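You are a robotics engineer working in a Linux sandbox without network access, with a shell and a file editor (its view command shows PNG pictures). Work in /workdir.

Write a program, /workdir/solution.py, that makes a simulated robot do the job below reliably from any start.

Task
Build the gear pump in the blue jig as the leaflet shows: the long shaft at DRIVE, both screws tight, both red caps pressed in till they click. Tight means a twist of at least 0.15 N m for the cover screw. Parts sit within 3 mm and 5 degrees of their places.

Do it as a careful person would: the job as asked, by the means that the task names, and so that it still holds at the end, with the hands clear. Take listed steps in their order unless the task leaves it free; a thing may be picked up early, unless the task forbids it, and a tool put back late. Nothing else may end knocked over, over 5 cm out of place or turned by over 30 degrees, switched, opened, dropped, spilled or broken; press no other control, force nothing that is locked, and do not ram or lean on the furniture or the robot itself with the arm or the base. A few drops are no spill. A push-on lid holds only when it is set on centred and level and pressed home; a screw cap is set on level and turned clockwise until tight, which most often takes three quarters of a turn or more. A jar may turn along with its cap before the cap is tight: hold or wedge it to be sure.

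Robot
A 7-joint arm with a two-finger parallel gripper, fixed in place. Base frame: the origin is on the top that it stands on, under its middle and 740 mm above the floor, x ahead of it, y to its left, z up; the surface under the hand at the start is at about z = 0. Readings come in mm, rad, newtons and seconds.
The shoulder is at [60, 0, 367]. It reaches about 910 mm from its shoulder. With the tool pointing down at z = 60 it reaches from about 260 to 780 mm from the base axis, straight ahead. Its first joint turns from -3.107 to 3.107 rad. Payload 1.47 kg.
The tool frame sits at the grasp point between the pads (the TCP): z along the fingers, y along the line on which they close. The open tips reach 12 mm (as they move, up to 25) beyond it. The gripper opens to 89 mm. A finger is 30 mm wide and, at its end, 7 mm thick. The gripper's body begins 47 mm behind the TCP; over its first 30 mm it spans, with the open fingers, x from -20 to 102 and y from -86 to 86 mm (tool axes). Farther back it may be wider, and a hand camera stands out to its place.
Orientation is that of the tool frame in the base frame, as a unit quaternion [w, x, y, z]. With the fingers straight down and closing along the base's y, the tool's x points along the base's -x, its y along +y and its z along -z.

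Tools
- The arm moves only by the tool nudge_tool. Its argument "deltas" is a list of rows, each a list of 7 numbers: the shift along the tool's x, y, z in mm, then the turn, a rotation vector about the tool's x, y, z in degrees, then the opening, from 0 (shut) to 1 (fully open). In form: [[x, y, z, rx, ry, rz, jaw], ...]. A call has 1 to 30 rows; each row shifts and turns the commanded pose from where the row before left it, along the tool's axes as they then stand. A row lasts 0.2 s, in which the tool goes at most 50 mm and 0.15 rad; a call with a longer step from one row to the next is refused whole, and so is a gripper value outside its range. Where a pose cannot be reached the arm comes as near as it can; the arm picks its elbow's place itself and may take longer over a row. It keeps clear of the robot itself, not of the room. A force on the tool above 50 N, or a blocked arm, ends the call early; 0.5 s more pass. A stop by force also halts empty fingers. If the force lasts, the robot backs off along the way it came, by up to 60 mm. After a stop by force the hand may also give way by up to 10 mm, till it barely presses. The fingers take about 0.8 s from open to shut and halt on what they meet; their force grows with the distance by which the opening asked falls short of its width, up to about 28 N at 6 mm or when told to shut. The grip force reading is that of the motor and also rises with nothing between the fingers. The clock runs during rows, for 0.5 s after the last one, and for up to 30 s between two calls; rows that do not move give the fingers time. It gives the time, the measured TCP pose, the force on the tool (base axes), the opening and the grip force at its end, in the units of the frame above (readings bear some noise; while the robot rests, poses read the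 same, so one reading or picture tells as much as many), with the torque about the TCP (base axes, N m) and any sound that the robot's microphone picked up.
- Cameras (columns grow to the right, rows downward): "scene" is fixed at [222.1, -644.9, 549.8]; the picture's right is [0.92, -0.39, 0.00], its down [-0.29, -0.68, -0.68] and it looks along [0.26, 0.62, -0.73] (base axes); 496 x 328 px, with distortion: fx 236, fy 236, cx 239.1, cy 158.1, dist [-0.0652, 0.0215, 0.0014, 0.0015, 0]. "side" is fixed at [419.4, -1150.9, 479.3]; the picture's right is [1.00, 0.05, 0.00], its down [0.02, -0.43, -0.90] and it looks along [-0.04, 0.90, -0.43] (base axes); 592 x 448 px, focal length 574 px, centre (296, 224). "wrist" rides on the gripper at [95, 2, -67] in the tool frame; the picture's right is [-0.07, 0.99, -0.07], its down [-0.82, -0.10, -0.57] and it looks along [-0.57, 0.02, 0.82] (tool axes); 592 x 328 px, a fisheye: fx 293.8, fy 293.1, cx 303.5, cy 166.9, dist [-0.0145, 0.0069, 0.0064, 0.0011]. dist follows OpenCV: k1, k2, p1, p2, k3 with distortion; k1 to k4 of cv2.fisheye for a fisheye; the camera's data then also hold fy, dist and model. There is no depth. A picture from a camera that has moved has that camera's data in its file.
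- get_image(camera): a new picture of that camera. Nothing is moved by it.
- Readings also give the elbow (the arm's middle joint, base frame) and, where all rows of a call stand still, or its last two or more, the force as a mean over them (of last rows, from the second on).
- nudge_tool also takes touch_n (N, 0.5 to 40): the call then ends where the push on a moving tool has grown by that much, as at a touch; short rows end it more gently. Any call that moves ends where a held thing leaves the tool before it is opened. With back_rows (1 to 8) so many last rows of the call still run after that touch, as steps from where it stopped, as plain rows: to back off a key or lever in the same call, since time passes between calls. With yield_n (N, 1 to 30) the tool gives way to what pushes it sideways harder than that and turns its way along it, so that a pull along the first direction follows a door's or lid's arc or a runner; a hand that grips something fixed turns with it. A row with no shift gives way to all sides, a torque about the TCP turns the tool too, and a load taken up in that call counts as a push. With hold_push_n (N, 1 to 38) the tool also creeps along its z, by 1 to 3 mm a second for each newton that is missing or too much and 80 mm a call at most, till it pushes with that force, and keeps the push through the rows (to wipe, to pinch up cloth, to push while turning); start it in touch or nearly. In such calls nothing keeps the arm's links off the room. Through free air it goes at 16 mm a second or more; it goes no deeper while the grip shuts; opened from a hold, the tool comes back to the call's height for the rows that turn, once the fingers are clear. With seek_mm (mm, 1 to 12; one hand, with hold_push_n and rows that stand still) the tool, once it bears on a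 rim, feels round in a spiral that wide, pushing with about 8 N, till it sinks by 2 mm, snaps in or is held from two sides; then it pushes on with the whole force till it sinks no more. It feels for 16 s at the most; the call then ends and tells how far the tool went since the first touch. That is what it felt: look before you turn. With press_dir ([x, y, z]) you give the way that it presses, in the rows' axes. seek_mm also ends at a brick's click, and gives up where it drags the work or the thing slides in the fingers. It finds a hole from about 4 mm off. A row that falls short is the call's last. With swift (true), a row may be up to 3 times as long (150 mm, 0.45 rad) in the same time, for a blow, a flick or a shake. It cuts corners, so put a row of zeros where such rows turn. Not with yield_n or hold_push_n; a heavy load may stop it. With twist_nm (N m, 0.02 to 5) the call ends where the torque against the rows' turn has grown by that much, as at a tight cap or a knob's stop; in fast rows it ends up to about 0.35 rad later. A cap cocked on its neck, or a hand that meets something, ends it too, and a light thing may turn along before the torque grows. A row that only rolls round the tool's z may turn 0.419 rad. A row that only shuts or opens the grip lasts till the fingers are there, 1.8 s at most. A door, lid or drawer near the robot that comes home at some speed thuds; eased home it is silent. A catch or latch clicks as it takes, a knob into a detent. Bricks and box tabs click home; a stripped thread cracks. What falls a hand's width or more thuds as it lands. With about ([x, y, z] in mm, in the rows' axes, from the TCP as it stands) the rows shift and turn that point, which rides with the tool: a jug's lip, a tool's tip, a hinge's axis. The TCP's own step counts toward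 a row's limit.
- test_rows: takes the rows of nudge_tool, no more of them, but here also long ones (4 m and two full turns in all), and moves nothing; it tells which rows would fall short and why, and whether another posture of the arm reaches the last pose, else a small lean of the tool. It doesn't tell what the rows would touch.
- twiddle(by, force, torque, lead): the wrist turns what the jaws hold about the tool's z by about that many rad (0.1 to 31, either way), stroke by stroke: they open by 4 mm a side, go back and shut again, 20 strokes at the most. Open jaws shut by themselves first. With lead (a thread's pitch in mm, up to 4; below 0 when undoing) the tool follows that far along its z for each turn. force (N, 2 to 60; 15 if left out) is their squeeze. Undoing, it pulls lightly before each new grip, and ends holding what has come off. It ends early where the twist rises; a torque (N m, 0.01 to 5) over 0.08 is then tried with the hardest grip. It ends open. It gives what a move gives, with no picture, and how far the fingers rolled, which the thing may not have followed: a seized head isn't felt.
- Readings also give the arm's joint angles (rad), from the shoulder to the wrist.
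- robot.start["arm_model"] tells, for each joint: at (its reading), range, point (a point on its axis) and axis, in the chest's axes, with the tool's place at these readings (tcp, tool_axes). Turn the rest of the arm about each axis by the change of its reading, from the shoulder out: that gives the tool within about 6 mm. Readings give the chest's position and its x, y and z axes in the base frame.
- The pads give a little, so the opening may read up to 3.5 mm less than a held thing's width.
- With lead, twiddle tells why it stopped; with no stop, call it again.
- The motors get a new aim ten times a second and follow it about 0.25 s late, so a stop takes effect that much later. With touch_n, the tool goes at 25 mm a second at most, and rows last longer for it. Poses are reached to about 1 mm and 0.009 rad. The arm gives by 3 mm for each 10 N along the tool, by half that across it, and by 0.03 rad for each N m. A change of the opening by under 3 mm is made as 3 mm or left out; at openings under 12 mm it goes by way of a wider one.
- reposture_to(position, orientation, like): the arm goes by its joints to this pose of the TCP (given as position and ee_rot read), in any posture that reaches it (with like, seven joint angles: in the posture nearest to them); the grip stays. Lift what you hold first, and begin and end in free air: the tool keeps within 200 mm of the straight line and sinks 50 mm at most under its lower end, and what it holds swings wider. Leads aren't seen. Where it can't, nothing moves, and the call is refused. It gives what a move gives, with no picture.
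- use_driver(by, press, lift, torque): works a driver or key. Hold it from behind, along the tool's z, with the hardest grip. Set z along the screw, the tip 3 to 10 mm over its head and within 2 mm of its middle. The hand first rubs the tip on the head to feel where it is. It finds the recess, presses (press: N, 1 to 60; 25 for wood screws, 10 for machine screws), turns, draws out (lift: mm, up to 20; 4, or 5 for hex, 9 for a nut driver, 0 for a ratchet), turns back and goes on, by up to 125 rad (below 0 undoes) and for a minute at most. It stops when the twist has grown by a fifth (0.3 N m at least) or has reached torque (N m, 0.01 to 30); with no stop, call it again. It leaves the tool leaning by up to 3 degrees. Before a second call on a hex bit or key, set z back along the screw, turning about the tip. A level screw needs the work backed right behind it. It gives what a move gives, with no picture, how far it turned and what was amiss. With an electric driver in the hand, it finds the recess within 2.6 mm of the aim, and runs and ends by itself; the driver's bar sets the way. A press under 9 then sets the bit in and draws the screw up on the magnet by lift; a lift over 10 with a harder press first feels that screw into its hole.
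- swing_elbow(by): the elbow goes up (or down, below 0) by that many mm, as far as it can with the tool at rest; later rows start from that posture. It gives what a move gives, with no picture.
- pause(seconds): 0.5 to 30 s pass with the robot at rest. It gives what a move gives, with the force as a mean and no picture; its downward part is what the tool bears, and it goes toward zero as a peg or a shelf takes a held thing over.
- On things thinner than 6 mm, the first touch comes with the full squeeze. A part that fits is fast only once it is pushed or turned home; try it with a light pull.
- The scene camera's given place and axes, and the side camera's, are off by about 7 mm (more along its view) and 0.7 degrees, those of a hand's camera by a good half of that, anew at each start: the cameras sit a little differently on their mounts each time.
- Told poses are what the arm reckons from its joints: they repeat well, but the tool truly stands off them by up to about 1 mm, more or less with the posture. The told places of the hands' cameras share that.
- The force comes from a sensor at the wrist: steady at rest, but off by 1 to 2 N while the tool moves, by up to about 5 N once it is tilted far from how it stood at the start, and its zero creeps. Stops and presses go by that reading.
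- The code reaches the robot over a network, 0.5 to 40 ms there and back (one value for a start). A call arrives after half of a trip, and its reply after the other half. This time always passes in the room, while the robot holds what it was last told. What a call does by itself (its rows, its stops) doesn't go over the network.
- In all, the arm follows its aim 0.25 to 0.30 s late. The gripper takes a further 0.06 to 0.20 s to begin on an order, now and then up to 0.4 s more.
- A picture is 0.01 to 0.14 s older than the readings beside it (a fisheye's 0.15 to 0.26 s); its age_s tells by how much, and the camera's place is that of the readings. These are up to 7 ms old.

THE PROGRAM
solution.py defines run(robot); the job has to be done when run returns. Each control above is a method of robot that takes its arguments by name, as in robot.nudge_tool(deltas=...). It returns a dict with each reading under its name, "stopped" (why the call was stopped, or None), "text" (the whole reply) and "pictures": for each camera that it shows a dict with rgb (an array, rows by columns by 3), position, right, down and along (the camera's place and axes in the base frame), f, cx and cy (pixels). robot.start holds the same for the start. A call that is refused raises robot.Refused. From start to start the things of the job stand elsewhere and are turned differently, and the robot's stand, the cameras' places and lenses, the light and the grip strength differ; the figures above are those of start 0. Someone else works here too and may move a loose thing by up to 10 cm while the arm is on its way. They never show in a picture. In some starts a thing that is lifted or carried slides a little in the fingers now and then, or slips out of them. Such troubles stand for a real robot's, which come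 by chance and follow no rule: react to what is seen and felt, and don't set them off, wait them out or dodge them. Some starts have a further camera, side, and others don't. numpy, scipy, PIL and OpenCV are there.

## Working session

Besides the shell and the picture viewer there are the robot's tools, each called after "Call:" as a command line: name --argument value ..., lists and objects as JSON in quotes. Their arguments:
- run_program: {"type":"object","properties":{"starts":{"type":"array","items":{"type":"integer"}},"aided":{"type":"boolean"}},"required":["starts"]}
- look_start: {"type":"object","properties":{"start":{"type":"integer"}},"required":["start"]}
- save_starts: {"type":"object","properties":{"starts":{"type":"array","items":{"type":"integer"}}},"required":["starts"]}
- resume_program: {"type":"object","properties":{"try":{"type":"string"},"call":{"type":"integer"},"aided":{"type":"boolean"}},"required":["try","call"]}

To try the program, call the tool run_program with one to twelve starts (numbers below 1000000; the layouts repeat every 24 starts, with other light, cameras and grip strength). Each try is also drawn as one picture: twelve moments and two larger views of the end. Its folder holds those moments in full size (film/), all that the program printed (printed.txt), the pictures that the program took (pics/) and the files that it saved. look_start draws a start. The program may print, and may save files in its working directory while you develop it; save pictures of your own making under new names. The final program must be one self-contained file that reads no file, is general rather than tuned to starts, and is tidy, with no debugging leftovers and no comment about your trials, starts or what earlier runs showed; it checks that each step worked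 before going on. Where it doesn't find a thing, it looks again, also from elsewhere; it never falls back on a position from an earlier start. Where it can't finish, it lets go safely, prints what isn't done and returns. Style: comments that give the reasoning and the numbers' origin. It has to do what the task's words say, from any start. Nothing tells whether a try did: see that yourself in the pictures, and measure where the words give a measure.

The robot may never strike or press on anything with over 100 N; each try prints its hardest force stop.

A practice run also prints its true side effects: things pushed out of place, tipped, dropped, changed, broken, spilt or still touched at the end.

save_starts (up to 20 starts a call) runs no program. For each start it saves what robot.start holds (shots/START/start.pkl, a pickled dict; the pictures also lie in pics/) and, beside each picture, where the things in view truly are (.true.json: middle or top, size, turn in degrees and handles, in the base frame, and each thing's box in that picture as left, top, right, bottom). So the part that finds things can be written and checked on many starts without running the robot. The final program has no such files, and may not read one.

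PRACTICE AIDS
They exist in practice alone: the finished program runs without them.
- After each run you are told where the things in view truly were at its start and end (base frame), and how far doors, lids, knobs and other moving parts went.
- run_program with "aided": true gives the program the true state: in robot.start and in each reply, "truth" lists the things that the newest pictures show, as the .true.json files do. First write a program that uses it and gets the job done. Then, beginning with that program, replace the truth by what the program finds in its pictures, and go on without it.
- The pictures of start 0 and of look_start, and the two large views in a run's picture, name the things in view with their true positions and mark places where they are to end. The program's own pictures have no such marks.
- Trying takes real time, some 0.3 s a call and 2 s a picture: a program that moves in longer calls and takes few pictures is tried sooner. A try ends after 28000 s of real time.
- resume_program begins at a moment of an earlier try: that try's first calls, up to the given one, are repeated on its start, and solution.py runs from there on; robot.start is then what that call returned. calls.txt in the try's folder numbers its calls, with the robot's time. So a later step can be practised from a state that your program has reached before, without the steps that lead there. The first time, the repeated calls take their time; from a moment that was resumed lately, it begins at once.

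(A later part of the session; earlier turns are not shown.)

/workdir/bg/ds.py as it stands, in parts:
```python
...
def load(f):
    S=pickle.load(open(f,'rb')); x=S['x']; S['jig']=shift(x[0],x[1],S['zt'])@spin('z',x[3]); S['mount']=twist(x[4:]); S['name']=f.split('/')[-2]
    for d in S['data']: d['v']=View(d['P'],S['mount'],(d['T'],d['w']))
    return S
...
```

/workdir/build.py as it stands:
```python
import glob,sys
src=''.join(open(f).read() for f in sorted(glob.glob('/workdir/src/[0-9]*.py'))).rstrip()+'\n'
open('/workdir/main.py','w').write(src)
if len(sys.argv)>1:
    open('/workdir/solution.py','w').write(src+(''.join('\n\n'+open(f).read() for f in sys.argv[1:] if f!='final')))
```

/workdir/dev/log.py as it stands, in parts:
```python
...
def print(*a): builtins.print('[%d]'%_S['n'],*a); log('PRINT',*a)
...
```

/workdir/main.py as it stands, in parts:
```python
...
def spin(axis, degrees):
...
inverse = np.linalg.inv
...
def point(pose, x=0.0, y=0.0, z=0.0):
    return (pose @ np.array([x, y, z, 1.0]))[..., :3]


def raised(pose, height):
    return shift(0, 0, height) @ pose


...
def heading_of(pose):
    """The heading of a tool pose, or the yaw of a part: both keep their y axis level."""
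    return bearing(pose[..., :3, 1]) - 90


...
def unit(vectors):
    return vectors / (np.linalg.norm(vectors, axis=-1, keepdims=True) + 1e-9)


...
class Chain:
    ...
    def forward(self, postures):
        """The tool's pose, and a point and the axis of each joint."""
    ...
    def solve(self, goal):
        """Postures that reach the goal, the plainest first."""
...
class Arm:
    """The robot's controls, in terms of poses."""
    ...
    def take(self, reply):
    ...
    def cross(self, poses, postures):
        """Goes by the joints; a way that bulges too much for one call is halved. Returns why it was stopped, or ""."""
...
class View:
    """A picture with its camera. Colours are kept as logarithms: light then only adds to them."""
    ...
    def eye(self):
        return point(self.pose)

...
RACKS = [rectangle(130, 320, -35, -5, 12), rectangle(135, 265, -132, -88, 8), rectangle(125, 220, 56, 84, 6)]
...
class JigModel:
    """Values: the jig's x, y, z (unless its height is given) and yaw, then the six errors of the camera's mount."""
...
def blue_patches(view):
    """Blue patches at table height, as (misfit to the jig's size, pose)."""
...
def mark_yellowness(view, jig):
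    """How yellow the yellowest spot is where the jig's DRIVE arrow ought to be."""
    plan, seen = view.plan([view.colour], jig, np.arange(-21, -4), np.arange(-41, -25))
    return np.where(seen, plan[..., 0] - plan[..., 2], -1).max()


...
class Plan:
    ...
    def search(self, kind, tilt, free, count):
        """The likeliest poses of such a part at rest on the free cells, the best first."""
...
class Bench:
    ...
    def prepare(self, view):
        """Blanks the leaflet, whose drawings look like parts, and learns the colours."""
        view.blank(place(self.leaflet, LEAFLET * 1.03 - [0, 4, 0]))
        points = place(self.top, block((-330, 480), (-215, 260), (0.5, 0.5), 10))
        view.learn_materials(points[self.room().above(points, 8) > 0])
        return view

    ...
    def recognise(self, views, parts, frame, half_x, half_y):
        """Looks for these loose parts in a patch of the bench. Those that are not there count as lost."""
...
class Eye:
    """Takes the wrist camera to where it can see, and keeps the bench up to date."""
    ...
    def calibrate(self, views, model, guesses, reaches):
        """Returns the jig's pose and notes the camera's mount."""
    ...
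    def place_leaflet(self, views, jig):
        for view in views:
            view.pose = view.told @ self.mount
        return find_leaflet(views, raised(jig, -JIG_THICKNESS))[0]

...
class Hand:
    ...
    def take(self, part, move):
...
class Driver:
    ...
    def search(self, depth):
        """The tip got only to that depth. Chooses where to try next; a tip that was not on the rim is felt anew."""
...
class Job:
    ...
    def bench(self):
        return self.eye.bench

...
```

View /workdir/runs/059_start97/film.png

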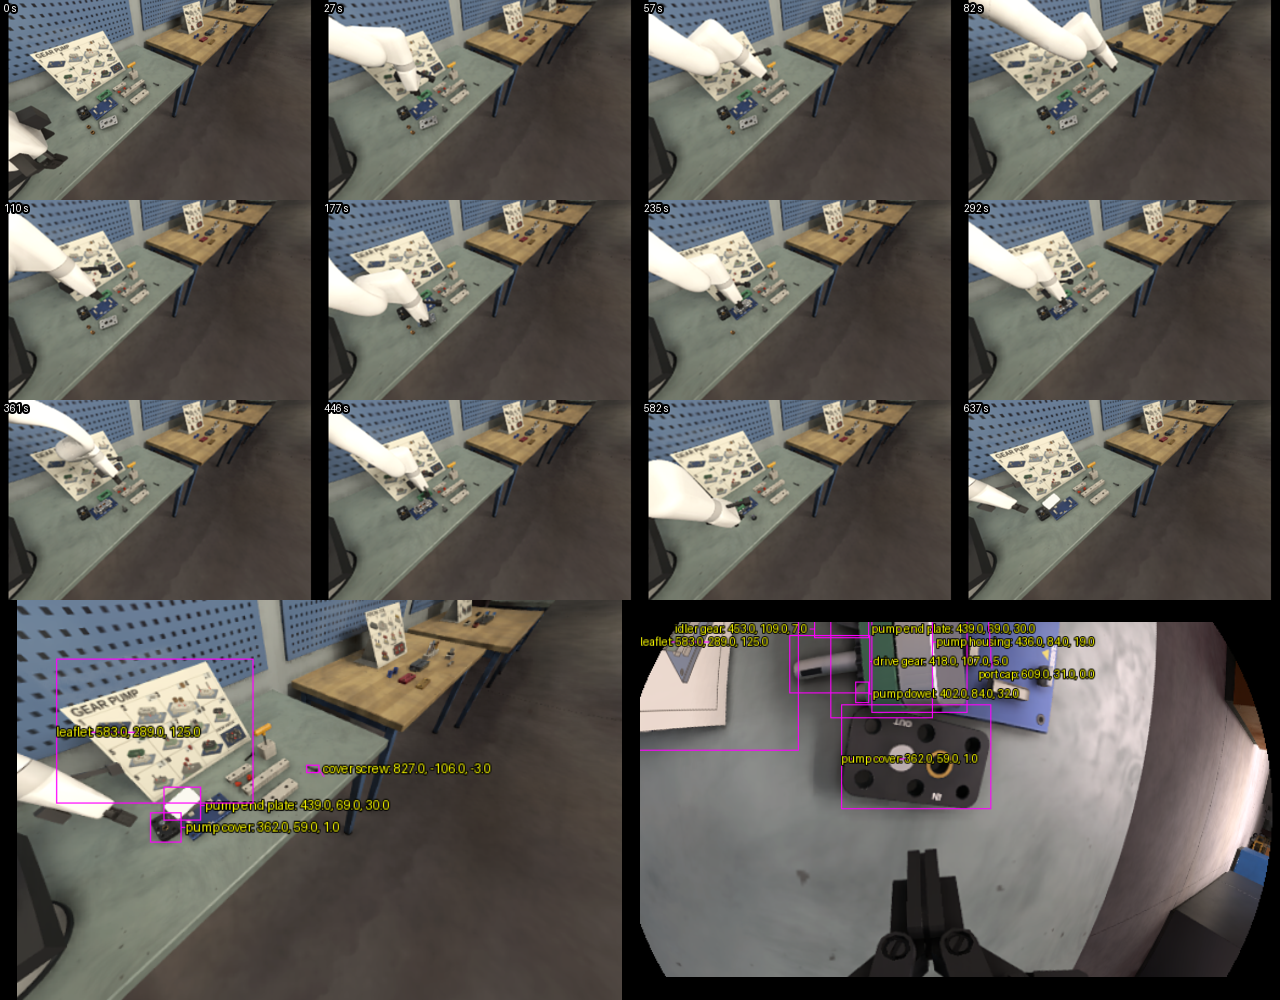

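```bash
cd /workdir; cat > dev/y1.py <<'E'
def run(robot):
    import pickle, json
    np.set_printoptions(precision=2, suppress=True, linewidth=200)
    S=pickle.load(open('/workdir/shots/97/start.pkl','rb'))
    class R: start=S
    arm=Arm(R); eye=Eye(arm); arm.robot=robot; arm.take(robot.start); arm.opening=0
    P=json.load(open('/workdir/runs/057_start97/pics/489_wrist.json')); P['rgb']=cv2.imread('/workdir/runs/057_start97/pics/489_wrist.png')[...,::-1]
    goal=View(P).told@inverse(eye.camera); q=arm.chain.solve(goal)[0]
    Q=np.linspace(arm.posture,q,41); W=arm.chain.forward(Q)[0]
    for k in STOPS:
        x,y,z,w=Rotation.from_matrix(W[k,:3,:3]).as_quat().tolist()
        o=robot.reposture_to(position=point(W[k]).tolist(),orientation=[w,x,y,z],like=Q[k].tolist())
        print(k,o['time'],o['position'],np.array(o['joint angles'])-Q[k],o['contact_force'],o['stopped'],[l for l in o['text'].splitlines() if 'heard' in l])
STOPS=(20,40)
E
python3 build.py dev/y1.py
```

```text
(no output)
```

Call:
resume_program --try "057_start97" --call 440 --aided false

```text
start 97: the program ran to its end; ended at 638 s after 2 calls; force stops 0; side effects: none; picture: runs/060_start97/film.png
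truly, at the start (base frame, mm): pump end plate middle [433.0, -114.0, 1.0], turned 156.0 degrees; pump housing middle [525.0, 79.0, 1.0], turned -176.0 degrees; drive gear middle [541.0, -123.0, 26.0], turned -73.0 degrees; idler gear middle [756.0, -62.0, 7.0], turned -44.0 degrees; pump cover middle [367.0, 58.0, 1.0], turned 82.0 degrees; bearing bush middle [343.0, -97.0, -1.0], turned 104.0 degrees; pump dowel middle [628.0, -18.0, 17.0], turned 0.0 degrees; bearing bush middle [344.0, -51.0, -1.0], turned 93.0 degrees; pump dowel middle [672.0, -18.0, 17.0], turned 0.0 degrees; cover screw middle [721.0, 118.0, -3.0], turned -98.0 degrees; cover screw middle [827.0, -106.0, -3.0], turned 22.0 degrees; port cap middle [609.0, 31.0, 0.0], turned -22.0 degrees; port cap middle [650.0, 25.0, 0.0], turned -131.0 degrees
truly, at the end (base frame, mm): pump end plate middle [469.0, 2.0, 11.0], turned 180.0 degrees; pump housing middle [468.0, 2.0, 29.0], turned 180.0 degrees; drive gear middle [456.0, 2.0, 42.0], turned -28.0 degrees; idler gear middle [481.0, 1.0, 29.0], turned 11.0 degrees; pump cover middle [367.0, 58.0, 1.0], turned 82.0 degrees; pump dowel middle [435.0, -14.0, 27.0], turned 0.0 degrees; pump dowel middle [501.0, 18.0, 28.0], turned 0.0 degrees; cover screw middle [721.0, 118.0, -3.0], turned -98.0 degrees; cover screw middle [827.0, -106.0, -3.0], turned 22.0 degrees; port cap middle [609.0, 31.0, 0.0], turned -22.0 degrees; port cap middle [650.0, 25.0, 0.0], turned -131.0 degrees; leaflet middle [583.0, 289.0, 125.0], turned 3.0 degrees
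20 634.8 [491.5, 174.9, 136.2] [ 0.02 -0.   -0.02 -0.   -0.03  0.01  0.03] [0.0, 0.0, -0.2] None []
40 637.7 [310.6, 75.9, 89.2] [-0.03 -0.01  0.03  0.    0.   -0.01 -0.01] [0.4, 0.6, 0.1] None []
```

```bash
cd /workdir; python3 build.py final
```

```text
(no output)
```

```bash
cd /workdir; sed -i 's/^STOPS=.*/STOPS=(36,40)/' dev/y1.py; python3 - <<'E'
s=open('/workdir/dev/y1.py').read()
s=s.replace("    for k in STOPS:\n","    for k in (36,38,40):\n        p=point(W[:k+1])-point(W[0]); print('bulge',k,np.linalg.norm(np.cross(p,unit(p[-1])),axis=1).max(),np.linalg.norm(p[:,None]-np.linspace(0,1,50)[:,None]*p[-1],axis=2).min(1).max())\n    for k in STOPS:\n")
s=s.replace("STOPS=(36,40)","STOPS=(37,40)")
open('/workdir/dev/y1.py','w').write(s)
E
python3 build.py dev/y1.py
```

```text
(no output)
```

Call:
resume_program --try "057_start97" --call 440 --aided false

```text
start 97: the program ran to its end; ended at 638 s after 2 calls; force stops 1, the hardest at 66 N; side effects: none; picture: runs/061_start97/film.png
truly, at the start (base frame, mm): pump end plate middle [433.0, -114.0, 1.0], turned 156.0 degrees; pump housing middle [525.0, 79.0, 1.0], turned -176.0 degrees; drive gear middle [541.0, -123.0, 26.0], turned -73.0 degrees; idler gear middle [756.0, -62.0, 7.0], turned -44.0 degrees; pump cover middle [367.0, 58.0, 1.0], turned 82.0 degrees; bearing bush middle [343.0, -97.0, -1.0], turned 104.0 degrees; pump dowel middle [628.0, -18.0, 17.0], turned 0.0 degrees; bearing bush middle [344.0, -51.0, -1.0], turned 93.0 degrees; pump dowel middle [672.0, -18.0, 17.0], turned 0.0 degrees; cover screw middle [721.0, 118.0, -3.0], turned -98.0 degrees; cover screw middle [827.0, -106.0, -3.0], turned 22.0 degrees; port cap middle [609.0, 31.0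, 0.0], turned -22.0 degrees; port cap middle [650.0, 25.0, 0.0], turned -131.0 degrees
truly, at the end (base frame, mm): pump end plate middle [469.0, 1.0, 11.0], turned 180.0 degrees; pump housing middle [470.0, 2.0, 29.0], turned 180.0 degrees; drive gear middle [458.0, 2.0, 43.0], turned -32.0 degrees; idler gear middle [482.0, 2.0, 29.0], turned 14.0 degrees; pump cover middle [367.0, 58.0, 1.0], turned 82.0 degrees; pump dowel middle [436.0, -14.0, 28.0], turned 4.0 degrees; pump dowel middle [503.0, 17.0, 28.0], turned -1.0 degrees; cover screw middle [721.0, 118.0, -3.0], turned -98.0 degrees; cover screw middle [827.0, -106.0, -3.0], turned 22.0 degrees; port cap middle [609.0, 31.0, 0.0], turned -22.0 degrees; port cap middle [650.0, 25.0, 0.0], turned -131.0 degrees; leaflet middle [583.0, 289.0, 125.0], turned 3.0 degrees
bulge 36 150.6461685211962 150.67789453211742
bulge 38 178.74266969245227 178.74437784982558
bulge 40 199.84421122818102 199.84950954979487
37 634.1 [462.5, -14.2, 100.0] [-1.58  0.11  0.3  -0.26 -2.64  0.16  1.8 ] [-0.2, -0.5, 0.1] the force on the tool passed its limit at 66 N (the readings are from after the stop); the commanded pose is now the measured one []
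40 638.2 [310.2, 75.4, 88.5] [-0.06 -0.    0.06  0.   -0.01 -0.02  0.01] [0.1, 0.0, -0.2] None []
```

```bash
cd /workdir; python3 build.py final; cat src/08_grips.py; head -8 runs/057_start109/printed.txt
```

```text
# ---------------------------------------------------------------------------------------------
# Choosing grips
# ---------------------------------------------------------------------------------------------
# A grip is the tool's pose in the part's frame. Costs are rough marks for risk; only their order
# matters.

LEANS = (-92, 38)       # beyond these the wrist or the camera comes down onto the bench
RELEASE = 7             # the jaws let go by opening this much wider than the part

Hold = namedtuple("Hold", "width grips costs fit_to_insert")
# Short is how far above its goal a part may be let go; step is the one whose seat the goal is, if any.
Goals = namedtuple("Goals", "poses costs short step")
Move = namedtuple("Move", "pose grip width opening goal short step")


def lean_of(pose):
    return np.degrees(np.arctan2(-pose[..., 2, 0], -pose[..., 2, 2]))


def on_pad(grips, width, points, rim=-1.0):
    """Which points of the part lie within the fingers' outline, grown by the rim. Pads are inset by 1 mm."""
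    local = place(inverse(grips), points)
    depth = tip_reach(width) - local[..., 2]
    return (np.abs(local[..., 0]) < 15 + min(rim, 2.5 * rim)) & (depth > -rim) & (depth < 35)


def slab_holds(kind):
    """Across the width, with the fingers' lowest corner at a height above the underside."""
    along, lean, height = combinations((0, 8, -8, 15, -15, 22, -22, 29, -29), range(-49, 36, 7), (1.5, 4, 8, 12))
    grips = (shift(along, 0, height + 15 * np.abs(np.sin(np.radians(lean)))) @ facing(0, lean)
             @ shift(0, 0, -tip_reach(54)))
    flank = block((-36, 36), (0, 0), (1, kind.length - 1), 2)
    touched = on_pad(grips, 54, flank)
    count = touched.sum(1) + 1e-9
    costs = 80 / count + np.abs(touched @ flank[:, 0] / count) / 6 + (height < 2)
    return [Hold(54, grips[count > 20], costs[count > 20], True)]


@functools.lru_cache
def flank_holds(kind, lying):
    """Across a round section, at any angle to the axis. A standing part is taken no lower than at its widest."""
    holds = []
    lowest = 0 if lying else kind.sections[:, 2].argmax()
    for low, high, radius in kind.sections[:1] if kind is KEY else kind.sections[lowest:]:
        anchors = np.arange(high - 7, low + 5, -12) if high - low > 20 else [(low + high) / 2]
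        leans = range(-154, 155, 7) if lying else range(-49, 50, 7)
        anchor, lean, aside, depth = combinations(anchors, leans, range(-12, 13, 2), range(-3, 12))
        width = 2 * radius
        grips = shift(0, 0, anchor) @ facing(0, lean) @ shift(-aside, 0, depth - tip_reach(width))
        # The pads must reach past the widest line: by 1.5 mm, or on a gear to the next teeth. More is better.
        line = block((0, 0), (0, 0), (low + 0.7, high - 0.7), 0.5)
        covered = np.array([on_pad(grips, width, line + [past, 0, 0]) & on_pad(grips, width, line - [past, 0, 0])
                            for past in (5 if radius > 12 else 1.5) + np.arange(4)])
        touched, contact = covered[0], covered.mean((0, 2)) * (high - low - 1.4) + 1e-9
        good = (place(inverse(grips), kind.skin)[..., 2] > -35).all(1)      # clear of the gripper's body
        for start, end, wider in kind.sections[kind.sections[:, 2] > radius]:
            out = np.sqrt(wider ** 2 - radius ** 2)
            good &= ~on_pad(grips, width, block((-out, out), (0, 0), (start, end), 3), 1 + wider / 6).any(1)
        off_centre = np.abs((place(inverse(grips), line)[..., 0] * touched).sum(1)) / (touched.sum(1) + 1e-9)
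        firm = good & (touched.mean(1) * (high - low - 1.4) > 4.4)
        costs = 14 / contact + off_centre / 10
        holds.append(Hold(width, grips[firm], costs[firm], high == kind.length or kind is KEY))
        # A pinch with the pads' corners is enough to bring a light part to where it lies better.
        pinched = on_pad(grips, width, line).mean(1) * (high - low - 1.4)
        slight = good & ~firm & (pinched > 2)
        if lying and kind in (DOWEL, SCREW, CAP):
            holds.append(Hold(width, grips[slight], 6 + 14 / pinched[slight], False))
    return holds


def end_holds(kind, tilt):
    """A part that lies flat, by its two ends. The pads must come down to within a millimetre of its axis."""
    lean, aside, depth = combinations(range(-63, 36, 7), range(-13, 14), range(10))
    level = shift(0, 0, kind.length / 2) @ spin("y", -tilt)
    grips = level @ facing([[90], [-90]], lean) @ shift(-aside, 0, depth - tip_reach(kind.length))
    good = on_pad(grips, kind.length, level[:3, 2] + [[0, 0, 0], [0, 0, kind.length]]).all(-1)
    costs = 2 + 3 / (depth + 0.5) + 4 / (15 - np.abs(aside))
    return [Hold(kind.length, grips[good], np.tile(costs, (2, 1))[good], False)]


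def handle_holds():
    """The standing key, its handle high up the pads, so that it has far to slide. Far out the hand has to lean."""
    lean = np.arange(-38, 25, 2)
    return [Hold(18, shift(0, 0, Key.HANDLE) @ facing(90, lean) @ shift(0, 0, 3), np.abs(lean) / 10, True)]


def holds_for(kind, tilt):
    if isinstance(kind, Slab):
        return slab_holds(kind)
    if kind is KEY:
        return flank_holds(kind, True) if tilt > 20 else handle_holds()
    return flank_holds(kind, tilt > 20) + (end_holds(kind, tilt) if abs(tilt - 90) < 8 else [])


class Planner:
    """Finds poses for the hand that clear the room and that the arm can take."""
    PLAYS = {5: 0, 3.5: 0.5, 2.5: 1.5, 1.6: 3.5}    # room on either side of a finger, and its cost
    ALONG_ROD = np.linspace([1, 0], [0, 1], 11)     # points along a rod, as shares of its two ends
    # The shut fingertips shove with their long or their short edge on the bench. For each, half the size of their
    # section at a lying part's height, and the hands that lay it along x.
    BLADES = {(15, 6): facing(0) @ spin("x", [0, 16, -16, 30, -30, 44, -44]),
              (7, 6): facing(90, [-22, -38, -55, 22, 36])}

    def __init__(self, arm, room):
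        self.arm, self.room = arm, room
        # Fingers keep 1.5 mm over things, but only 0.7 over the bench top, which they can feel for.
        # Under the stand's plate the hand needs room to lift a little.
        self.low = HeightMap(room.table - 0.8, room.obstacles, under=OVERHANG - 13)
        self.reached = {}

    def awkwardness(self, tools):
        shoulder = self.arm.chain.shoulder
        turn = wrap(heading_of(tools) - bearing(shoulder - point(tools)) - self.arm.favour)
        lean = lean_of(tools)
        wrist = point(tools, z=-WRIST_LENGTH) - shoulder
        cramp = np.maximum(0, 260 - np.linalg.norm(wrist[..., :2], axis=-1))
        strain = np.maximum(0, np.linalg.norm(wrist, axis=-1) + 15 - WRIST_REACH)
        # Within 25 mm and 30 degrees of a grip that failed, a pose is shunned; after two failures it is barred.
        snagged = sum((np.linalg.norm(point(tools) - point(snag), axis=-1) < 25)
                      * ramp((tools * snag)[..., :3, :3].sum((-2, -1)), 2.73, 2.95) for snag in self.arm.snags)
        allowed = (lean > LEANS[0]) & (lean < LEANS[1]) & (snagged < 1.5) & self.arm.within_reach(tools)
        costs = np.abs(turn) / 150 + np.abs(lean) / 30 + cramp / 60 + strain / 15 + 3 * snagged
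        return np.where(allowed, costs, np.inf)

    def reaches(self, tool, roughly=False):
        """Whether the arm can work there. To save time a no holds for poses close by, and roughly so does a yes."""
        key = tuple(np.round(np.r_[point(tool) / 40, tool[:3, :3].ravel() * 20]))
        if key not in self.reached or (self.reached[key] and not roughly):
            self.reached[key] = self.arm.posture_for(self.room, tool, Arm.LIFT) is not None
        return self.reached[key]

    def finger_room(self, tools, opening, play):
        return self.low.headroom(place(tools, finger_points(opening)), play) - 1.5

    def body_room(self, tools, opening, play=5):
        return self.room.above(place(tools, body_points(opening)), play + 3, self.low.under).min(-1) - play - 1

    def picks(self, kind, start, goal, to_insert):
        """Ways to take the part that clear the room, the best first: (number, pose, grip, width, opening)."""
        tilt = tilt_of(start)
        holds, slab = holds_for(kind, tilt), isinstance(kind, Slab)
        poses = [start]
        if kind.reversible and tilt > 20:
            poses.append(start @ shift(0, 0, kind.length) @ spin("x", 180))
        families, rows = [], []
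        for pose, (number, hold) in itertools.product(poses, enumerate(holds)):
            if 20 < tilt < 160 and not slab:
                # A round flank can also be taken with the hand tipped sideways, away from something tall.
                sideways = (0, 11, -11) if hold.width < 19 else (0,)
                rolls = bearing(-pose[2, :3]) + sum(combinations((0, 180), sideways))
            else:
                rolls = range(0, 360, 180 if slab or kind is KEY else 9)
            for roll in rolls if hold.fit_to_insert or not to_insert else []:
                tools = pose @ spin("z", roll) @ hold.grips
                lean = lean_of(goal @ spin("z", roll) @ hold.grips)
                tipped = np.abs(tools[:, 2, 1])
                costs = hold.costs + 1.2 * self.awkwardness(tools) + np.abs(lean) / 60 + 12 * tipped
                usable = np.isfinite(costs) & (tipped < (0.7 if slab else 0.2)) & (lean > LEANS[0]) & (lean < LEANS[1])
                tips = rectangle(-15, 15, -hold.width / 2 - 8, hold.width / 2 + 8, tip_reach(hold.width))
                usable = np.flatnonzero(usable & (self.low.headroom(place(tools, tips), 1.6) > 1.4))
                for play, extra in self.PLAYS.items():
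                    rows.append(np.float32([costs[usable] + extra, np.full(len(usable), len(families)), usable]).T)
                    families.append((pose, roll, number, play))
        rows = np.vstack(rows)
        rows = rows[np.argsort(rows[:, 0])[:150000], 1:].astype(int)
        for first in range(0, len(rows), 800):
            chunk = rows[first:first + 800]
            found = {}
            for family in np.unique(chunk[:, 0]):
                pose, roll, number, play = families[family]
                width = holds[number].width
                opening = max(width + 2 * play, 12.5)       # narrower openings go by way of wider ones
                ranks = np.flatnonzero(chunk[:, 0] == family)
                grips = spin("z", roll) @ holds[number].grips[chunk[ranks, 1]]
                for room in (lambda tools: self.finger_room(tools, opening, play),
                             lambda tools: self.finger_room(tools, width, play),
                             lambda tools: self.body_room(tools, opening, play)):
                    clear = room(pose @ grips) >= 0
                    ranks, grips = ranks[clear], grips[clear]
                # Only on the idler, whose teeth must mesh, does it matter from which side it is taken.
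                side = roll % Gear.period if kind is IDLER_GEAR else 0
                found.update({rank: ((number, chunk[rank, 1], side), pose, grip, width, opening)
                              for rank, grip in zip(ranks, grips)})
            yield from (found[rank] for rank in sorted(found))

    def placing(self, grip, width, goals):
        """The best of the goals for this grip and how far above it the fingers must stop, or None."""
        tools = goals.poses @ grip
        costs = goals.costs + self.awkwardness(tools)
        usable = np.flatnonzero(np.isfinite(costs))
        usable = usable[self.finger_room(tools[usable], width, 1.6) >= -goals.short]
        options = []
        for play, extra in self.PLAYS.items() if len(usable) else []:
            short = -np.min([np.zeros(len(usable)), self.body_room(tools[usable], width + RELEASE, play)]
                            + [self.finger_room(tools[usable], width + wider, play) for wider in (0, RELEASE)], 0)
            options += [(costs[k] + extra + gap / 4, k, gap) for k, gap in zip(usable, short) if gap <= goals.short]
        for _, k, gap in sorted(options):
            if self.reaches(raised(tools[k], gap)):
                return goals.poses[k], gap
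        return None

    def move(self, seen, goals):
        """The best way to take the part and bring it to one of the goals, or None."""
        hopeless = set()
        for number, pose, grip, width, opening in self.picks(seen.kind, seen.pose, goals.poses[0], bool(goals.step)):
            if number not in hopeless and self.reaches(pose @ grip, roughly=True):
                placing = self.placing(grip, width, goals)
                if not placing:
                    hopeless.add(number)
                elif self.reaches(pose @ grip):
                    return Move(pose, grip, width, opening, *placing, goals.step)
        return None

    def touch(self, target):
        """A pose in which the shut fingertips rest on the target point."""
        heading, aside = combinations(range(0, 360, 10), (0, 4, -4, 8, -8))
        tools = shift(*target) @ facing(heading) @ shift(aside, 0, -tip_reach(0))
        options = [(self.awkwardness(tools[k]) + abs(aside[k]) / 4 + extra, k) for play, extra in self.PLAYS.items()
                   for k in np.flatnonzero((self.finger_room(tools, 0, play) > -2) & (self.body_room(tools, 0) > 0))]
        for _, k in sorted(options):
            if self.reaches(tools[k]):
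                return tools[k]
        raise NoWay("the fingers cannot get at the part")

    def stroke(self, head, grip, width):
        """The widest clockwise stroke of the key in a screw's head: the key's first yaw, and the angle."""
        yaws = np.arange(0, 360, 15)
        handiest = yaws[np.argsort(self.awkwardness(shift(*head) @ spin("z", yaws) @ grip))[:13]]
        for angle, middle in itertools.product((240, 180, 120, 60), handiest):
            first = middle + angle / 2 + 15
            tools = shift(*head) @ spin("z", first - np.arange(-10, angle + 41, 10)) @ grip
            posture = self.arm.posture_for(self.room, tools[0], 40) if self.body_room(tools, width).min() > 5 else None
            for tool in tools if posture is not None else []:
                posture, there = self.arm.chain.follow(tool, posture, 6)
                if not there[0] or self.room.headroom(self.arm.chain.forearm_points(posture), 0)[0] < 10:
                    posture = None
                    break
            if posture is not None:
                return first, angle
        raise NoWay("there is no room to turn the screw")

    def handiness(self, spots, frame):
        """A mark for places on the bench: room for the fingers and the hand, at an easy distance from the shoulder."""
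        distance = np.linalg.norm(spots[..., :2] - self.arm.chain.shoulder[:2], axis=-1)
        merit = -np.maximum(0, np.abs(distance - 430) - 70) / 4
        # Beyond the wrist's reach the hand has to lean, and 100 mm farther out it cannot get behind a part.
        merit -= 0.75 * np.maximum(0, distance - WRIST_REACH) + 3 * np.maximum(0, distance - WRIST_REACH - 100)
        # The bench ends 225 mm before the jig, and round parts roll.
        merit -= 3 * np.maximum(0, -130 - (spots - point(frame)) @ frame[:3, 1])
        return merit + sum(np.minimum(self.room.space(spots, frame[2, 3] + height), enough)
                           for height, enough in ((1, 75), (90, 100)))

    def free_spots(self, frame, count=3):
        """The handiest places near the jig."""
        spots = place(frame, block((-260, 420), (-170, 170), (0, 0), 10))
        merit = self.handiness(spots, frame) - np.linalg.norm(spots - point(frame), axis=1) / 30
        for _ in range(count):
            best = spots[merit.argmax()]
            merit[np.linalg.norm(spots - best, axis=1) < 70] = -np.inf
            yield best

    def rake(self, seen, frame):
        """A stroke of the shut fingers that shoves the part to a handier place: its first and last pose."""
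        crowded = Planner(self.arm, HeightMap(self.room.table, self.room.obstacles + seen.kind.obstacles(seen.pose)))
        options = []
        headings = heading_of(frame) + np.arange(0, 180, 15)
        for heading, (half, slants) in itertools.product(headings, self.BLADES.items()):
            paths, poses, gains, before = self.strokes(seen, frame, heading, half)
            for side, slant in itertools.product((0, 180), slants):
                hand = spin("z", heading + side) @ slant
                points = place(hand, finger_points(0))
                hand = shift(*-points[points[:, 2] < points[:, 2].min() + 5, :2].mean(0), -points[:, 2].min()) @ hand
                # The fingers land as close before the part as they can.
                firsts = np.maximum(0, before[:, None] - [2, 4, 7])
                tools = shift(*np.moveaxis(np.take_along_axis(paths, firsts[..., None], 1), -1, 0)) @ hand
                lands = self.arm.within_reach(tools)
                lands[lands] = crowded.finger_room(tools[lands], 0, 2.5) > 0
                lands[lands] = self.body_room(tools[lands], 0, 2.5) > 0
                for k in np.flatnonzero(lands.any(1))[:12]:
                    first = firsts[k, lands[k].argmax()]
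                    tools = shift(*paths[k, first:].T) @ hand
                    clear = (self.finger_room(tools, 0, 2.5) > 0) & (self.body_room(tools, 0, 2.5) > 0)
                    won = gains[k, first:] * np.cumprod(clear & self.arm.within_reach(tools))
                    if won.max() > 1:
                        cost = 3 * self.awkwardness(tools[0]) + 12 * abs(hand[2, 1]) - half[0] / 2 - won.max()
                        options.append((cost, tools[0], tools[won.argmax()], poses[k, first + won.argmax()]))
        # Of the best few that end differently, one after which the fingers fit round the part with ease comes first.
        strokes, ends = [], []
        for cost, start, stop, pose in sorted(options, key=lambda option: option[0]):
            end = place(pose, seen.kind.skin)
            if (np.isfinite(cost) and len(ends) < 12 and all(np.abs(end - other).max() > 12 for other in ends)
                    and self.reaches(start) and self.reaches(stop)):
                if any(opening > width + 4.9 and self.reaches(part @ grip)
                       for _, part, grip, width, opening in self.picks(seen.kind, pose, pose, False)):
                    return start, stop
                strokes.append((start, stop))
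                ends.append(end)
        if not strokes:
            self.arm.snags.clear()      # with nothing else left, what has failed gets another chance
            raise NoWay("the fingers can neither take the part nor shove it")
        return strokes[0]

    def strokes(self, seen, frame, heading, half):
        """Paths for a blade of that heading and half size, the most promising first.

        Also returns the part's pose and the gain after each step, and the step at which the part is met.
        """
        rod, radii = seen.kind.rod(seen.pose, len(self.ALONG_ROD))
        rod[:, 2] = seen.spot[2, 3] + 1.2
        reach = np.linalg.norm(rod[1] - rod[0]) / 2 + max(half)
        way, aside = combinations(range(0, 360, 15), np.arange(-reach, reach + 1, 2.5))
        paths = place(shift(*rod.mean(0)) @ spin("z", heading + way) @ shift(0, aside, 0),
                      block((-reach - radii.max() - 21, 80), (0, 0), (0, 0), 3))
        rods, met = self.shoved(rod, radii, paths, spin("z", heading)[:3, :2], np.array(half))
        # Where it lies now it cannot be taken, so any other place is worth a little.
        gains = ((self.handiness(rods, frame) - self.handiness(rod, frame)).mean(-1)
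                 + 2.5 * np.minimum(np.linalg.norm(rods - rod, axis=-1).mean(-1), 12) - 10)
        jammed = self.low.headroom(self.ALONG_ROD @ rods, round(radii.mean() - 2)) < 0
        # A stroke should also do if it comes a little to either side.
        gains = met * cv2.blur(gains * np.cumprod(~(jammed & met), 1), (1, 3))
        order = np.argsort(-gains.max(1))[:np.sum(gains.max(1) > 1)]
        starts, ends = np.moveaxis(rods[order], 2, 0)
        poses = (shift(*np.moveaxis(starts, -1, 0)) @ spin("z", bearing(ends - starts) - bearing(rod[1] - rod[0]))
                 @ shift(*-rod[0]) @ seen.pose)
        return paths[order], poses, gains[order], met[order].argmax(1)

    def shoved(self, rod, radii, paths, axes, half):
        """Where the rod's ends get to as a box goes along each path, and whether it is pushed just then.

        The rod drags on its two ends. The box has those axes and half sizes.
        """
        rods, length, history = np.tile(rod, (len(paths), 1, 1)), np.linalg.norm(rod[1] - rod[0]), []
        ahead, around, each = unit(paths[:, -1] - paths[:, 0]), circle(0, 0, 0, 2, 4), np.arange(len(paths))
        for middle in np.swapaxes(paths, 0, 1):
            gaps = self.ALONG_ROD @ rods - middle[:, None]
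            gaps -= np.clip(gaps @ axes, -half, half) @ axes.T
            depths = np.maximum(0, radii - np.linalg.norm(gaps, axis=-1))
            deepest = depths.argmax(1)
            normal, weights = unit(gaps[each, deepest] + 0.1 * ahead), self.ALONG_ROD[deepest, :, None]
            # Within 37 degrees of head-on, the rod sticks to the fingers instead of glancing off.
            push = np.where((normal * ahead).sum(1, keepdims=True) > 0.8, ahead, normal) * depths.max(1, keepdims=True)
            rods = rods + weights / (weights ** 2).sum(1, keepdims=True) * push[:, None]
            rods = rods.mean(1, keepdims=True) + unit(rods - rods[:, ::-1]) * length / 2
            # Where the rod meets a wall, it slides along it.
            space = self.low.space((self.ALONG_ROD @ rods)[:, :, None] + around, rod[0, 2])
            sunk = np.clip(radii[:, None] - space.mean(2, keepdims=True), 0, 1.5)
            back = unit(space @ around) * sunk
            rods = rods + self.ALONG_ROD.T @ back / np.maximum(1, self.ALONG_ROD.T @ (sunk > 0))
            history.append((rods, depths.any(1)))
        return [np.stack(values, 1) for values in zip(*history)]
dowel: it stands 6.1 mm proud
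housing: it has keeled over between the fingers
housing: it has keeled over between the fingers
housing: it hangs 5.1 mm above its seat
housing: it has keeled over between the fingers
housing: it has keeled over between the fingers
housing: it hangs 8.1 mm above its seat
housing: it hangs 5.5 mm above its seat
```

```bash
cd /workdir; cat > t84.py <<'E'
import glob,re
for f in sorted(glob.glob('runs/05[0-6]_start*/log.txt')):
    L=open(f).read().splitlines()
    for i,l in enumerate(L):
        if 'LOWERED dowel' in l:
            j=i-1
            while 'lower' in L[j]: j-=1
            def zf(l):
                m=re.search(r'\[([^\]]*)\] F \[([^\]]*)\]',l); 
                return (float(m.group(1).split()[2]),float(m.group(2).split()[2])) if m else None
            seq=[(('P' if 'press' in x else 'f'),)+zf(x) for x in L[j+1:i] if zf(x) and ('feel' in x or 'press' in x)]
            k=i
            while k<len(L) and 'TAMP' not in L[k]: k+=1
            t=[(('P' if 'press' in x else 'f'),)+zf(x) for x in L[i:k] if 'tamp' in x and zf(x) and ('feel' in x or 'press' in x)]
            z0=seq[0][1]-3
            print(f[5:17],' '.join('%s%.1f/%.0f'%(a,z0-z,F-seq[0][2]) for a,z,F in seq[1:][-12:]),'|| T',' '.join('%s%.1f/%.0f'%(a,z-71.2,F) for a,z,F in t))
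E
python3 t84.py | cut -c1-220 | tail -64; python3 - <<'E'
import glob
d=109
calls=[l.split() for l in open(f'/workdir/runs/057_start{d}/calls.txt') if l[0].isdigit()]
pics=sorted(int(f.split('/')[-1].split('_')[0]) for f in glob.glob(f'/workdir/runs/057_start{d}/pics/*_wrist.png'))
print(pics[:50]); print([int(c[0]) for c in calls if c[3]=='get_image'][:55])
E
```

```text
051_start71/ f3.0/2 f3.1/1 P3.1/9 P5.1/9 P5.8/16 P6.6/17 P7.7/17 P8.5/18 P8.5/19 P8.5/1 || T f4.7/0 P4.6/8 P4.6/14 P4.1/22 P0.8/22 P-1.3/26 P-1.0/1
051_start71/ f2.2/2 f2.1/1 P2.2/7 P4.9/10 P5.8/16 P6.8/16 P8.1/18 P8.2/20 P7.9/1 || T f4.7/1 P4.6/7 P4.5/14 P3.7/21 P-0.1/22 P-1.3/28 P-0.8/1
051_start72/ f2.4/1 f5.9/1 P6.4/7 P8.6/8 P9.5/14 P11.9/15 P12.5/18 P13.2/18 P14.4/19 P14.3/1 || T f-0.9/1
051_start72/ f2.3/0 P2.4/8 P4.8/10 P4.9/17 P5.3/20 P6.0/18 P6.2/19 P6.2/2 || T f6.4/1 P6.3/8 P6.2/15 P4.8/22 P3.1/26 P-0.6/27 P-1.3/34 P-1.0/4
051_start73/ f1.1/1 P1.5/8 P3.9/10 P6.4/11 P8.2/14 P9.9/15 P12.0/15 P12.8/17 P12.8/20 P12.8/1 || T f-0.8/2 P-0.9/9 P0.0/0
051_start73/ f0.6/-0 P2.1/3 P4.7/7 P6.3/11 P8.2/15 P10.5/15 P12.0/16 P13.5/18 P13.5/-1 || T f-0.8/1 P-0.9/8 P-0.8/2
051_start74/ f1.2/0 P1.3/8 P4.0/9 P5.2/15 P6.9/17 P7.0/18 P6.9/0 || T f4.9/0 P4.8/8 P4.7/16 P1.9/18 P-1.2/20 P-1.0/1
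051_start74/ f3.3/0 f3.8/1 P4.0/7 P6.8/10 P7.6/15 P9.4/15 P9.7/19 P9.6/4 || T f4.9/1 P4.8/7 P4.7/16 P2.5/19 P0.1/22 P-1.3/27 P-1.0/4
051_start75/ f2.6/3 f2.9/1 P2.9/8 P5.5/11 P5.6/18 P7.1/18 P8.3/18 P8.4/20 P8.4/3 || T f4.7/1 P4.6/9 P4.5/16 P4.0/22 P-0.7/24 P-1.5/30 P-1.0/1
051_start75/ f2.3/0 P2.4/8 P5.0/10 P5.2/18 P5.2/0 || T f7.6/1 P7.3/8 P7.1/17 P4.8/19 P3.2/24 P-0.6/25 P-1.3/31 P-0.9/2
051_start76/ P5.4/9 P6.8/14 P8.4/15 P8.8/18 P9.2/18 P9.9/18 P10.4/18 P11.4/18 P11.9/18 P12.8/18 P14.0/18 P13.9/-2 || T f-0.7/2 P-0.8/8 P-0.8/1
051_start76/ f3.0/1 P3.8/7 P5.9/9 P7.4/14 P8.8/15 P9.9/18 P10.8/17 P11.8/18 P13.2/18 P13.6/18 P14.8/18 P14.4/-2 || T f-0.9/1
051_start77/ f2.4/0 f2.6/0 P3.1/5 P5.1/8 P6.7/11 P9.0/15 P11.0/15 P12.6/15 P13.8/17 P13.7/1 || T f-1.4/1
051_start77/ P0.6/9 P0.7/16 P0.7/20 P0.6/1 f3.0/1 P3.1/8 P5.7/11 P6.2/17 P7.4/16 P8.8/17 P8.9/21 P8.8/1 || T f4.4/1 P4.4/8 P4.2/16 P3.4/21 P-0.3/22 P-1.6/29 P-1.1/1
051_start78/ f2.9/1 P2.9/8 P4.8/10 P5.5/18 P5.5/19 P5.6/1 || T f7.8/0 P7.8/8 P7.6/16 P5.1/19 P3.7/23 P0.6/25 P-1.2/28 P-1.0/0
051_start78/ f1.9/3 f2.4/-0 P3.6/4 P5.0/9 P7.6/9 P10.8/12 P13.5/12 P13.5/1 || T f-0.9/1
051_start79/ f3.9/0 P5.1/4 P7.2/8 P9.7/12 P12.9/12 P15.3/13 P15.3/3 || T f-1.0/0
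051_start79/ f2.6/2 f2.7/1 P2.7/8 P5.6/9 P6.2/15 P8.3/16 P8.4/19 P8.4/3 || T f4.7/0 P5.0/7 P4.9/15 P2.3/19 P-1.2/21 P-1.1/4
051_start80/ f2.6/1 f2.7/-0 P2.7/6 P5.7/7 P7.7/10 P9.7/12 P12.1/12 P14.1/16 P14.1/0 || T f-1.0/2
051_start80/ f2.1/3 f2.1/1 P2.2/9 P3.9/11 P5.1/17 P5.2/20 P5.1/3 || T f7.9/1 P7.7/9 P7.6/16 P5.5/21 P4.6/27 P1.5/30 P-1.0/33 P-0.7/3
055_start81/ f1.8/0 P1.9/8 P4.4/10 P5.2/16 P6.6/16 P7.4/17 P7.4/19 P7.4/1 || T f4.8/0 P4.8/6 P4.7/16 P3.3/20 P-0.8/22 P-0.6/1
055_start81/ f2.6/1 f2.6/1 P2.8/8 P5.5/10 P7.0/15 P8.4/17 P8.5/20 P8.6/1 || T f4.8/0 P4.8/7 P4.5/15 P2.7/20 P-1.1/22 P-0.9/2
055_start82/ f2.8/0 f2.8/1 P2.8/8 P5.5/9 P5.7/17 P6.3/18 P7.4/19 P8.2/18 P8.6/19 P8.7/20 P8.6/1 || T f5.1/0 P5.0/8 P5.0/15 P4.8/25 P1.0/24 P-1.3/26 P-1.0/1
055_start82/ f2.4/0 P2.5/7 P4.8/10 P5.5/18 P5.5/18 P5.5/3 || T f7.6/1 P7.5/9 P7.3/16 P4.5/19 P3.3/25 P0.1/25 P-1.2/31 P-0.9/3
055_start83/ f3.5/0 P4.8/5 P6.1/10 P9.1/12 P11.2/13 P14.3/13 P15.0/19 P14.9/0 || T f-0.8/1 P-1.0/8 P-0.9/0
055_start83/ f1.5/0 P1.6/7 P4.0/10 P5.1/15 P7.0/16 P7.2/19 P7.2/2 || T f4.8/0 P4.8/7 P4.7/16 P2.9/20 P-0.5/20 P-1.2/26 P-0.9/3
055_start84/ f2.0/3 f2.8/-0 P3.1/7 P4.7/11 P6.0/14 P8.0/16 P8.4/19 P9.2/19 P10.0/19 P10.1/19 P10.0/1 || T f2.4/0 P2.4/8 P2.2/16 P-0.3/18 P-1.2/24 P-0.9/4
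055_start84/ f0.1/0 P2.2/5 P4.8/7 P7.1/10 P9.2/16 P11.4/16 P13.3/16 P13.2/0 || T f-1.0/1
055_start85/ P2.4/10 P4.0/11 P5.1/18 P5.3/20 P5.2/0 f2.2/0 P2.3/7 P4.3/10 P5.4/15 P5.9/20 P5.8/18 P5.7/0 || T f7.1/-0 P7.0/8 P6.8/16 P5.9/20 P4.4/27 P1.6/28 P-0.8/29 P-0.5/1
055_start85/ f1.5/-0 P5.2/1 P6.4/-0 P6.4/7 P9.0/9 P10.1/15 P11.6/17 P12.9/19 P13.2/19 P13.1/2 || T f0.2/0 P0.1/8 P0.1/15 P-1.3/21 P-1.1/1
055_start86/ f2.4/0 P2.5/7 P3.3/13 P5.1/15 P5.5/20 P6.0/20 P6.1/20 P6.0/-0 || T f7.3/0 P7.2/7 P7.1/15 P5.4/20 P4.4/26 P0.8/26 P-1.0/31 P-0.6/2
055_start86/ f1.8/0 P1.9/9 P4.8/10 P5.1/17 P5.7/18 P7.5/17 P7.7/20 P7.7/3 || T f5.0/-0 P4.9/8 P4.8/15 P4.7/21 P0.8/22 P-0.9/25 P-0.7/3
055_start87/ f2.7/0 P2.8/8 P5.6/10 P5.6/16 P6.8/18 P8.2/18 P8.7/19 P8.7/19 P8.6/0 || T f4.7/0 P4.6/8 P4.5/16 P3.8/23 P0.0/21 P-1.1/27 P-0.8/1
055_start87/ f1.2/0 P2.8/4 P4.5/9 P6.9/11 P9.5/13 P12.6/13 P12.9/21 P13.0/21 P12.9/1 || T f-0.8/0 P-0.9/7 P-0.8/0
055_start88/ f2.3/0 P2.7/7 P5.3/11 P7.0/13 P8.0/17 P9.2/18 P9.7/17 P11.5/16 P12.7/18 P13.2/17 P14.3/19 P14.2/1 || T f-1.1/1
055_start88/ f2.2/1 P2.3/7 P4.6/11 P5.1/18 P4.9/20 P4.8/1 || T f7.8/1 P7.8/9 P7.6/15 P5.8/20 P4.6/26 P1.4/27 P-1.3/30 P-0.9/1
055_start89/ f2.4/2 f2.5/1 P3.9/5 P5.3/9 P8.3/11 P10.2/14 P12.0/15 P14.1/17 P14.0/0 || T f-0.8/1
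055_start89/ f1.8/2 f1.8/1 P1.8/8 P4.6/11 P4.9/18 P6.4/18 P6.9/18 P7.9/19 P7.9/20 P7.9/1 || T f4.7/0 P4.6/8 P4.5/15 P4.3/22 P0.0/24 P-1.1/30 P-0.8/3
055_start90/ f2.6/2 f2.6/1 P2.7/9 P5.2/9 P6.2/16 P7.8/16 P8.6/18 P8.7/20 P8.6/1 || T f4.5/0 P4.4/8 P4.2/17 P2.9/21 P-0.9/22 P-0.6/1
055_start90/ f2.9/2 f3.0/1 P3.1/7 P5.7/11 P5.8/19 P5.8/0 || T f7.9/1 P7.8/7 P7.7/15 P5.1/20 P4.3/26 P1.3/27 P-1.2/29 P-1.0/2
056_start103 f1.9/0 P3.6/4 P5.0/8 P8.0/11 P10.7/11 P13.4/13 P13.4/22 P13.4/1 || T f-1.3/1
056_start103 f2.7/2 f2.7/1 P2.9/7 P5.7/10 P7.2/16 P8.3/17 P8.4/20 P8.4/1 || T f4.8/0 P4.8/8 P4.7/15 P3.5/21 P-0.5/23 P-1.1/30 P-0.7/1
056_start105 f3.0/1 P3.1/7 P5.7/8 P6.7/15 P8.5/16 P9.0/19 P9.2/20 P9.2/0 || T f4.5/-0 P4.5/6 P4.4/16 P3.0/20 P-0.2/22 P-1.2/29 P-0.8/0
056_start105 f2.1/1 P2.2/8 P5.2/10 P6.3/16 P7.7/16 P8.1/21 P8.1/19 P8.1/0 || T f4.7/0 P4.6/7 P4.5/16 P3.2/21 P-1.1/22 P-0.9/3
056_start113 f2.1/2 f2.0/1 P3.1/7 P5.0/9 P6.8/14 P8.1/16 P9.8/18 P11.0/17 P11.8/18 P13.2/18 P14.0/19 P14.0/0 || T f-0.8/1
056_start113 f3.2/1 P3.3/8 P6.0/12 P8.1/14 P9.2/18 P10.2/17 P11.8/17 P13.3/17 P14.2/17 P14.2/1 || T f-0.5/0 P-0.5/7 P-0.7/14 P-1.1/22 P-0.8/1
056_start91/ f2.0/0 P2.2/6 P4.8/9 P6.4/12 P7.9/16 P9.7/17 P10.6/17 P11.5/17 P12.7/17 P13.9/18 P13.9/1 || T f-1.1/0
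056_start91/ f2.3/2 f3.5/-1 P4.2/5 P5.0/9 P7.8/11 P10.4/12 P12.2/13 P14.0/17 P13.9/1 || T f-0.8/1 P-0.8/8 P-1.0/16 P-0.5/0
056_start92/ f2.6/2 f2.9/-0 P3.0/5 P5.3/10 P7.7/11 P10.1/14 P12.0/14 P13.9/14 P13.9/0 || T f-0.9/1
056_start92/ f2.4/1 f2.9/-0 P3.9/5 P5.3/9 P7.8/11 P10.2/15 P12.1/14 P14.1/15 P14.1/0 || T f-1.1/1
056_start93/ f2.5/1 f2.9/0 P3.9/5 P4.8/9 P7.4/10 P8.9/14 P11.3/14 P13.3/14 P13.9/18 P14.0/3 || T f-0.7/1 P-0.8/7 P-1.0/16 P-0.9/0
056_start93/ f2.8/0 f2.7/1 P5.3/3 P7.1/8 P9.5/11 P13.2/11 P14.6/17 P14.5/2 || T f-1.0/1
056_start94/ f2.8/3 f2.8/0 P2.8/7 P5.2/10 P6.4/16 P8.2/14 P9.0/20 P9.0/18 P8.9/1 || T f4.0/-0 P3.9/9 P3.8/14 P2.4/19 P-0.8/20 P-1.3/28 P-0.9/1
056_start94/ f0.7/0 P0.8/8 P3.4/10 P3.8/18 P4.6/18 P5.9/18 P6.6/18 P6.6/20 P6.6/1 || T f4.7/0 P4.7/7 P4.5/15 P4.3/23 P1.2/24 P-1.3/26 P-1.1/2
056_start95/ f2.4/0 P2.8/8 P5.1/9 P5.6/15 P6.9/16 P8.2/16 P8.4/18 P8.3/1 || T f4.9/1 P4.7/8 P4.6/16 P2.7/20 P-0.3/22 P-1.3/27 P-1.0/0
056_start95/ f2.5/0 P4.7/5 P5.3/12 P8.2/13 P10.0/17 P12.1/17 P13.8/17 P13.7/1 || T f-0.6/0 P-0.7/8 P-1.0/15 P-0.9/0
056_start96/ f1.8/0 P1.9/7 P4.2/10 P4.7/20 P4.7/19 P4.8/3 f2.5/0 P2.6/8 P4.8/10 P5.2/20 P5.3/20 P5.1/-0 || T f7.6/0 P7.5/7 P7.2/16 P5.3/20 P4.4/26 P0.5/27 P-1.2/31 P-1.0/1
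056_start96/ f1.8/0 P1.9/8 P4.6/10 P4.7/17 P5.7/18 P7.5/18 P7.7/19 P7.7/1 || T f4.8/1 P4.8/7 P4.7/15 P4.7/23 P0.8/23 P-0.9/27 P-0.7/2
056_start99/ f0.2/0 P0.9/8 P2.8/11 P4.9/16 P6.0/20 P6.0/19 P6.0/3 || T f4.6/0 P4.5/8 P4.4/15 P2.8/20 P-1.3/21 P-1.0/2
056_start99/ f2.2/0 f2.3/1 P3.3/6 P5.0/11 P7.9/13 P8.8/16 P10.8/16 P12.7/16 P13.7/19 P13.6/1 || T f-0.9/0
[0, 4, 32, 37, 42, 46, 51, 56, 69, 74, 79, 83, 88, 93, 98, 103, 108, 113, 118, 123, 128, 134, 139, 146, 155, 169, 174, 178, 183, 190, 219, 223, 227, 234, 242, 270, 275, 279, 291, 313, 317, 322, 333, 366, 377, 382, 386, 392, 401, 528]
[4, 15, 19, 23, 27, 31, 35, 45, 49, 53, 57, 61, 65, 69, 73, 77, 81, 85, 89, 93, 98, 102, 108, 116, 129, 133, 137, 141, 148, 174, 178, 182, 188, 196, 222, 226, 230, 241, 262, 266, 270, 281, 312, 322, 327, 331, 337, 345, 467, 471, 476, 483, 630, 634, 638]
```

```bash
cd /workdir; cp -r src v/src_bak12; cat > t85.py <<'E'
from ds import *
import json
S=pickle.load(open('shots/109/start.pkl','rb'))
class R: start=S
arm=Arm(R); eye=Eye(arm)
def pic(n):
    P=json.load(open(f'runs/057_start109/pics/{n:03d}_wrist.json')); P['rgb']=np.ascontiguousarray(cv2.imread(f'runs/057_start109/pics/{n:03d}_wrist.png')[...,::-1]); return P
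def view(n,w=0):
    P=pic(n); v=View(P,eye.mount,(View(P).told@inverse(eye.camera),w)); return eye.bench.prepare(v) if eye.bench else v
if __name__=='__main__':
    v=view(4)
    for misfit,pose in blue_patches(v):
        marks=[mark_yellowness(v,pose@spin('z',y)) for y in (0,180)]
        if misfit<.45 and abs(marks[0]-marks[1])>.4: jig=pose@spin('z',180*np.argmax(marks)); break
    views=[v,view(32)]; close=[view(n) for n in (37,42,46,51,56)]
    jig=eye.calibrate(close,JigModel([]),raised(jig,np.array([-7,0,7])),(20,14,10))
    eye.bench=Bench(jig,eye.place_leaflet(views+close,jig))
    t=json.load(open('shots/109/pics/000_scene.true.json'))
    height=[x['foot_top_z'][0] for x in t['things'] if x['name']=='pump housing'][0]+10
    swept=[view(n) for n in (69,74,79,83,88,93,98,103,108,113,118,123,128)]
    jig=eye.calibrate(close+swept,JigModel(RACKS,height),[jig],())
    B=eye.bench=Bench(jig,eye.place_leaflet(views+close,jig))
    B.recognise(swept,B.parts,*eye.area)
    print(point(jig),heading_of(jig),height)
    for p in B.parts: print(p.kind.name,p.seen and (point(inverse(jig),*p.seen.middle),p.seen.tilt))
    pickle.dump(dict(jig=jig,leaflet=B.leaflet,mount=eye.mount,P=pic(313),parts=[(p.kind.name,p.seen and (p.seen.pose,p.seen.spot,p.seen.tilt,p.seen.floor)) for p in B.parts]),open('dev/s109.pkl','wb'))
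E
nohup python3 t85.py > v/t85.txt 2>&1 &
cat > solution.py <<'E'
def run(robot):
    print({k:v for k,v in robot.start.items() if k in('position','ee_rot','contact_force','wrist_torque','width','time','finger_force')})
    robot.get_image(camera='wrist')
E
```

```text
(no output)
```

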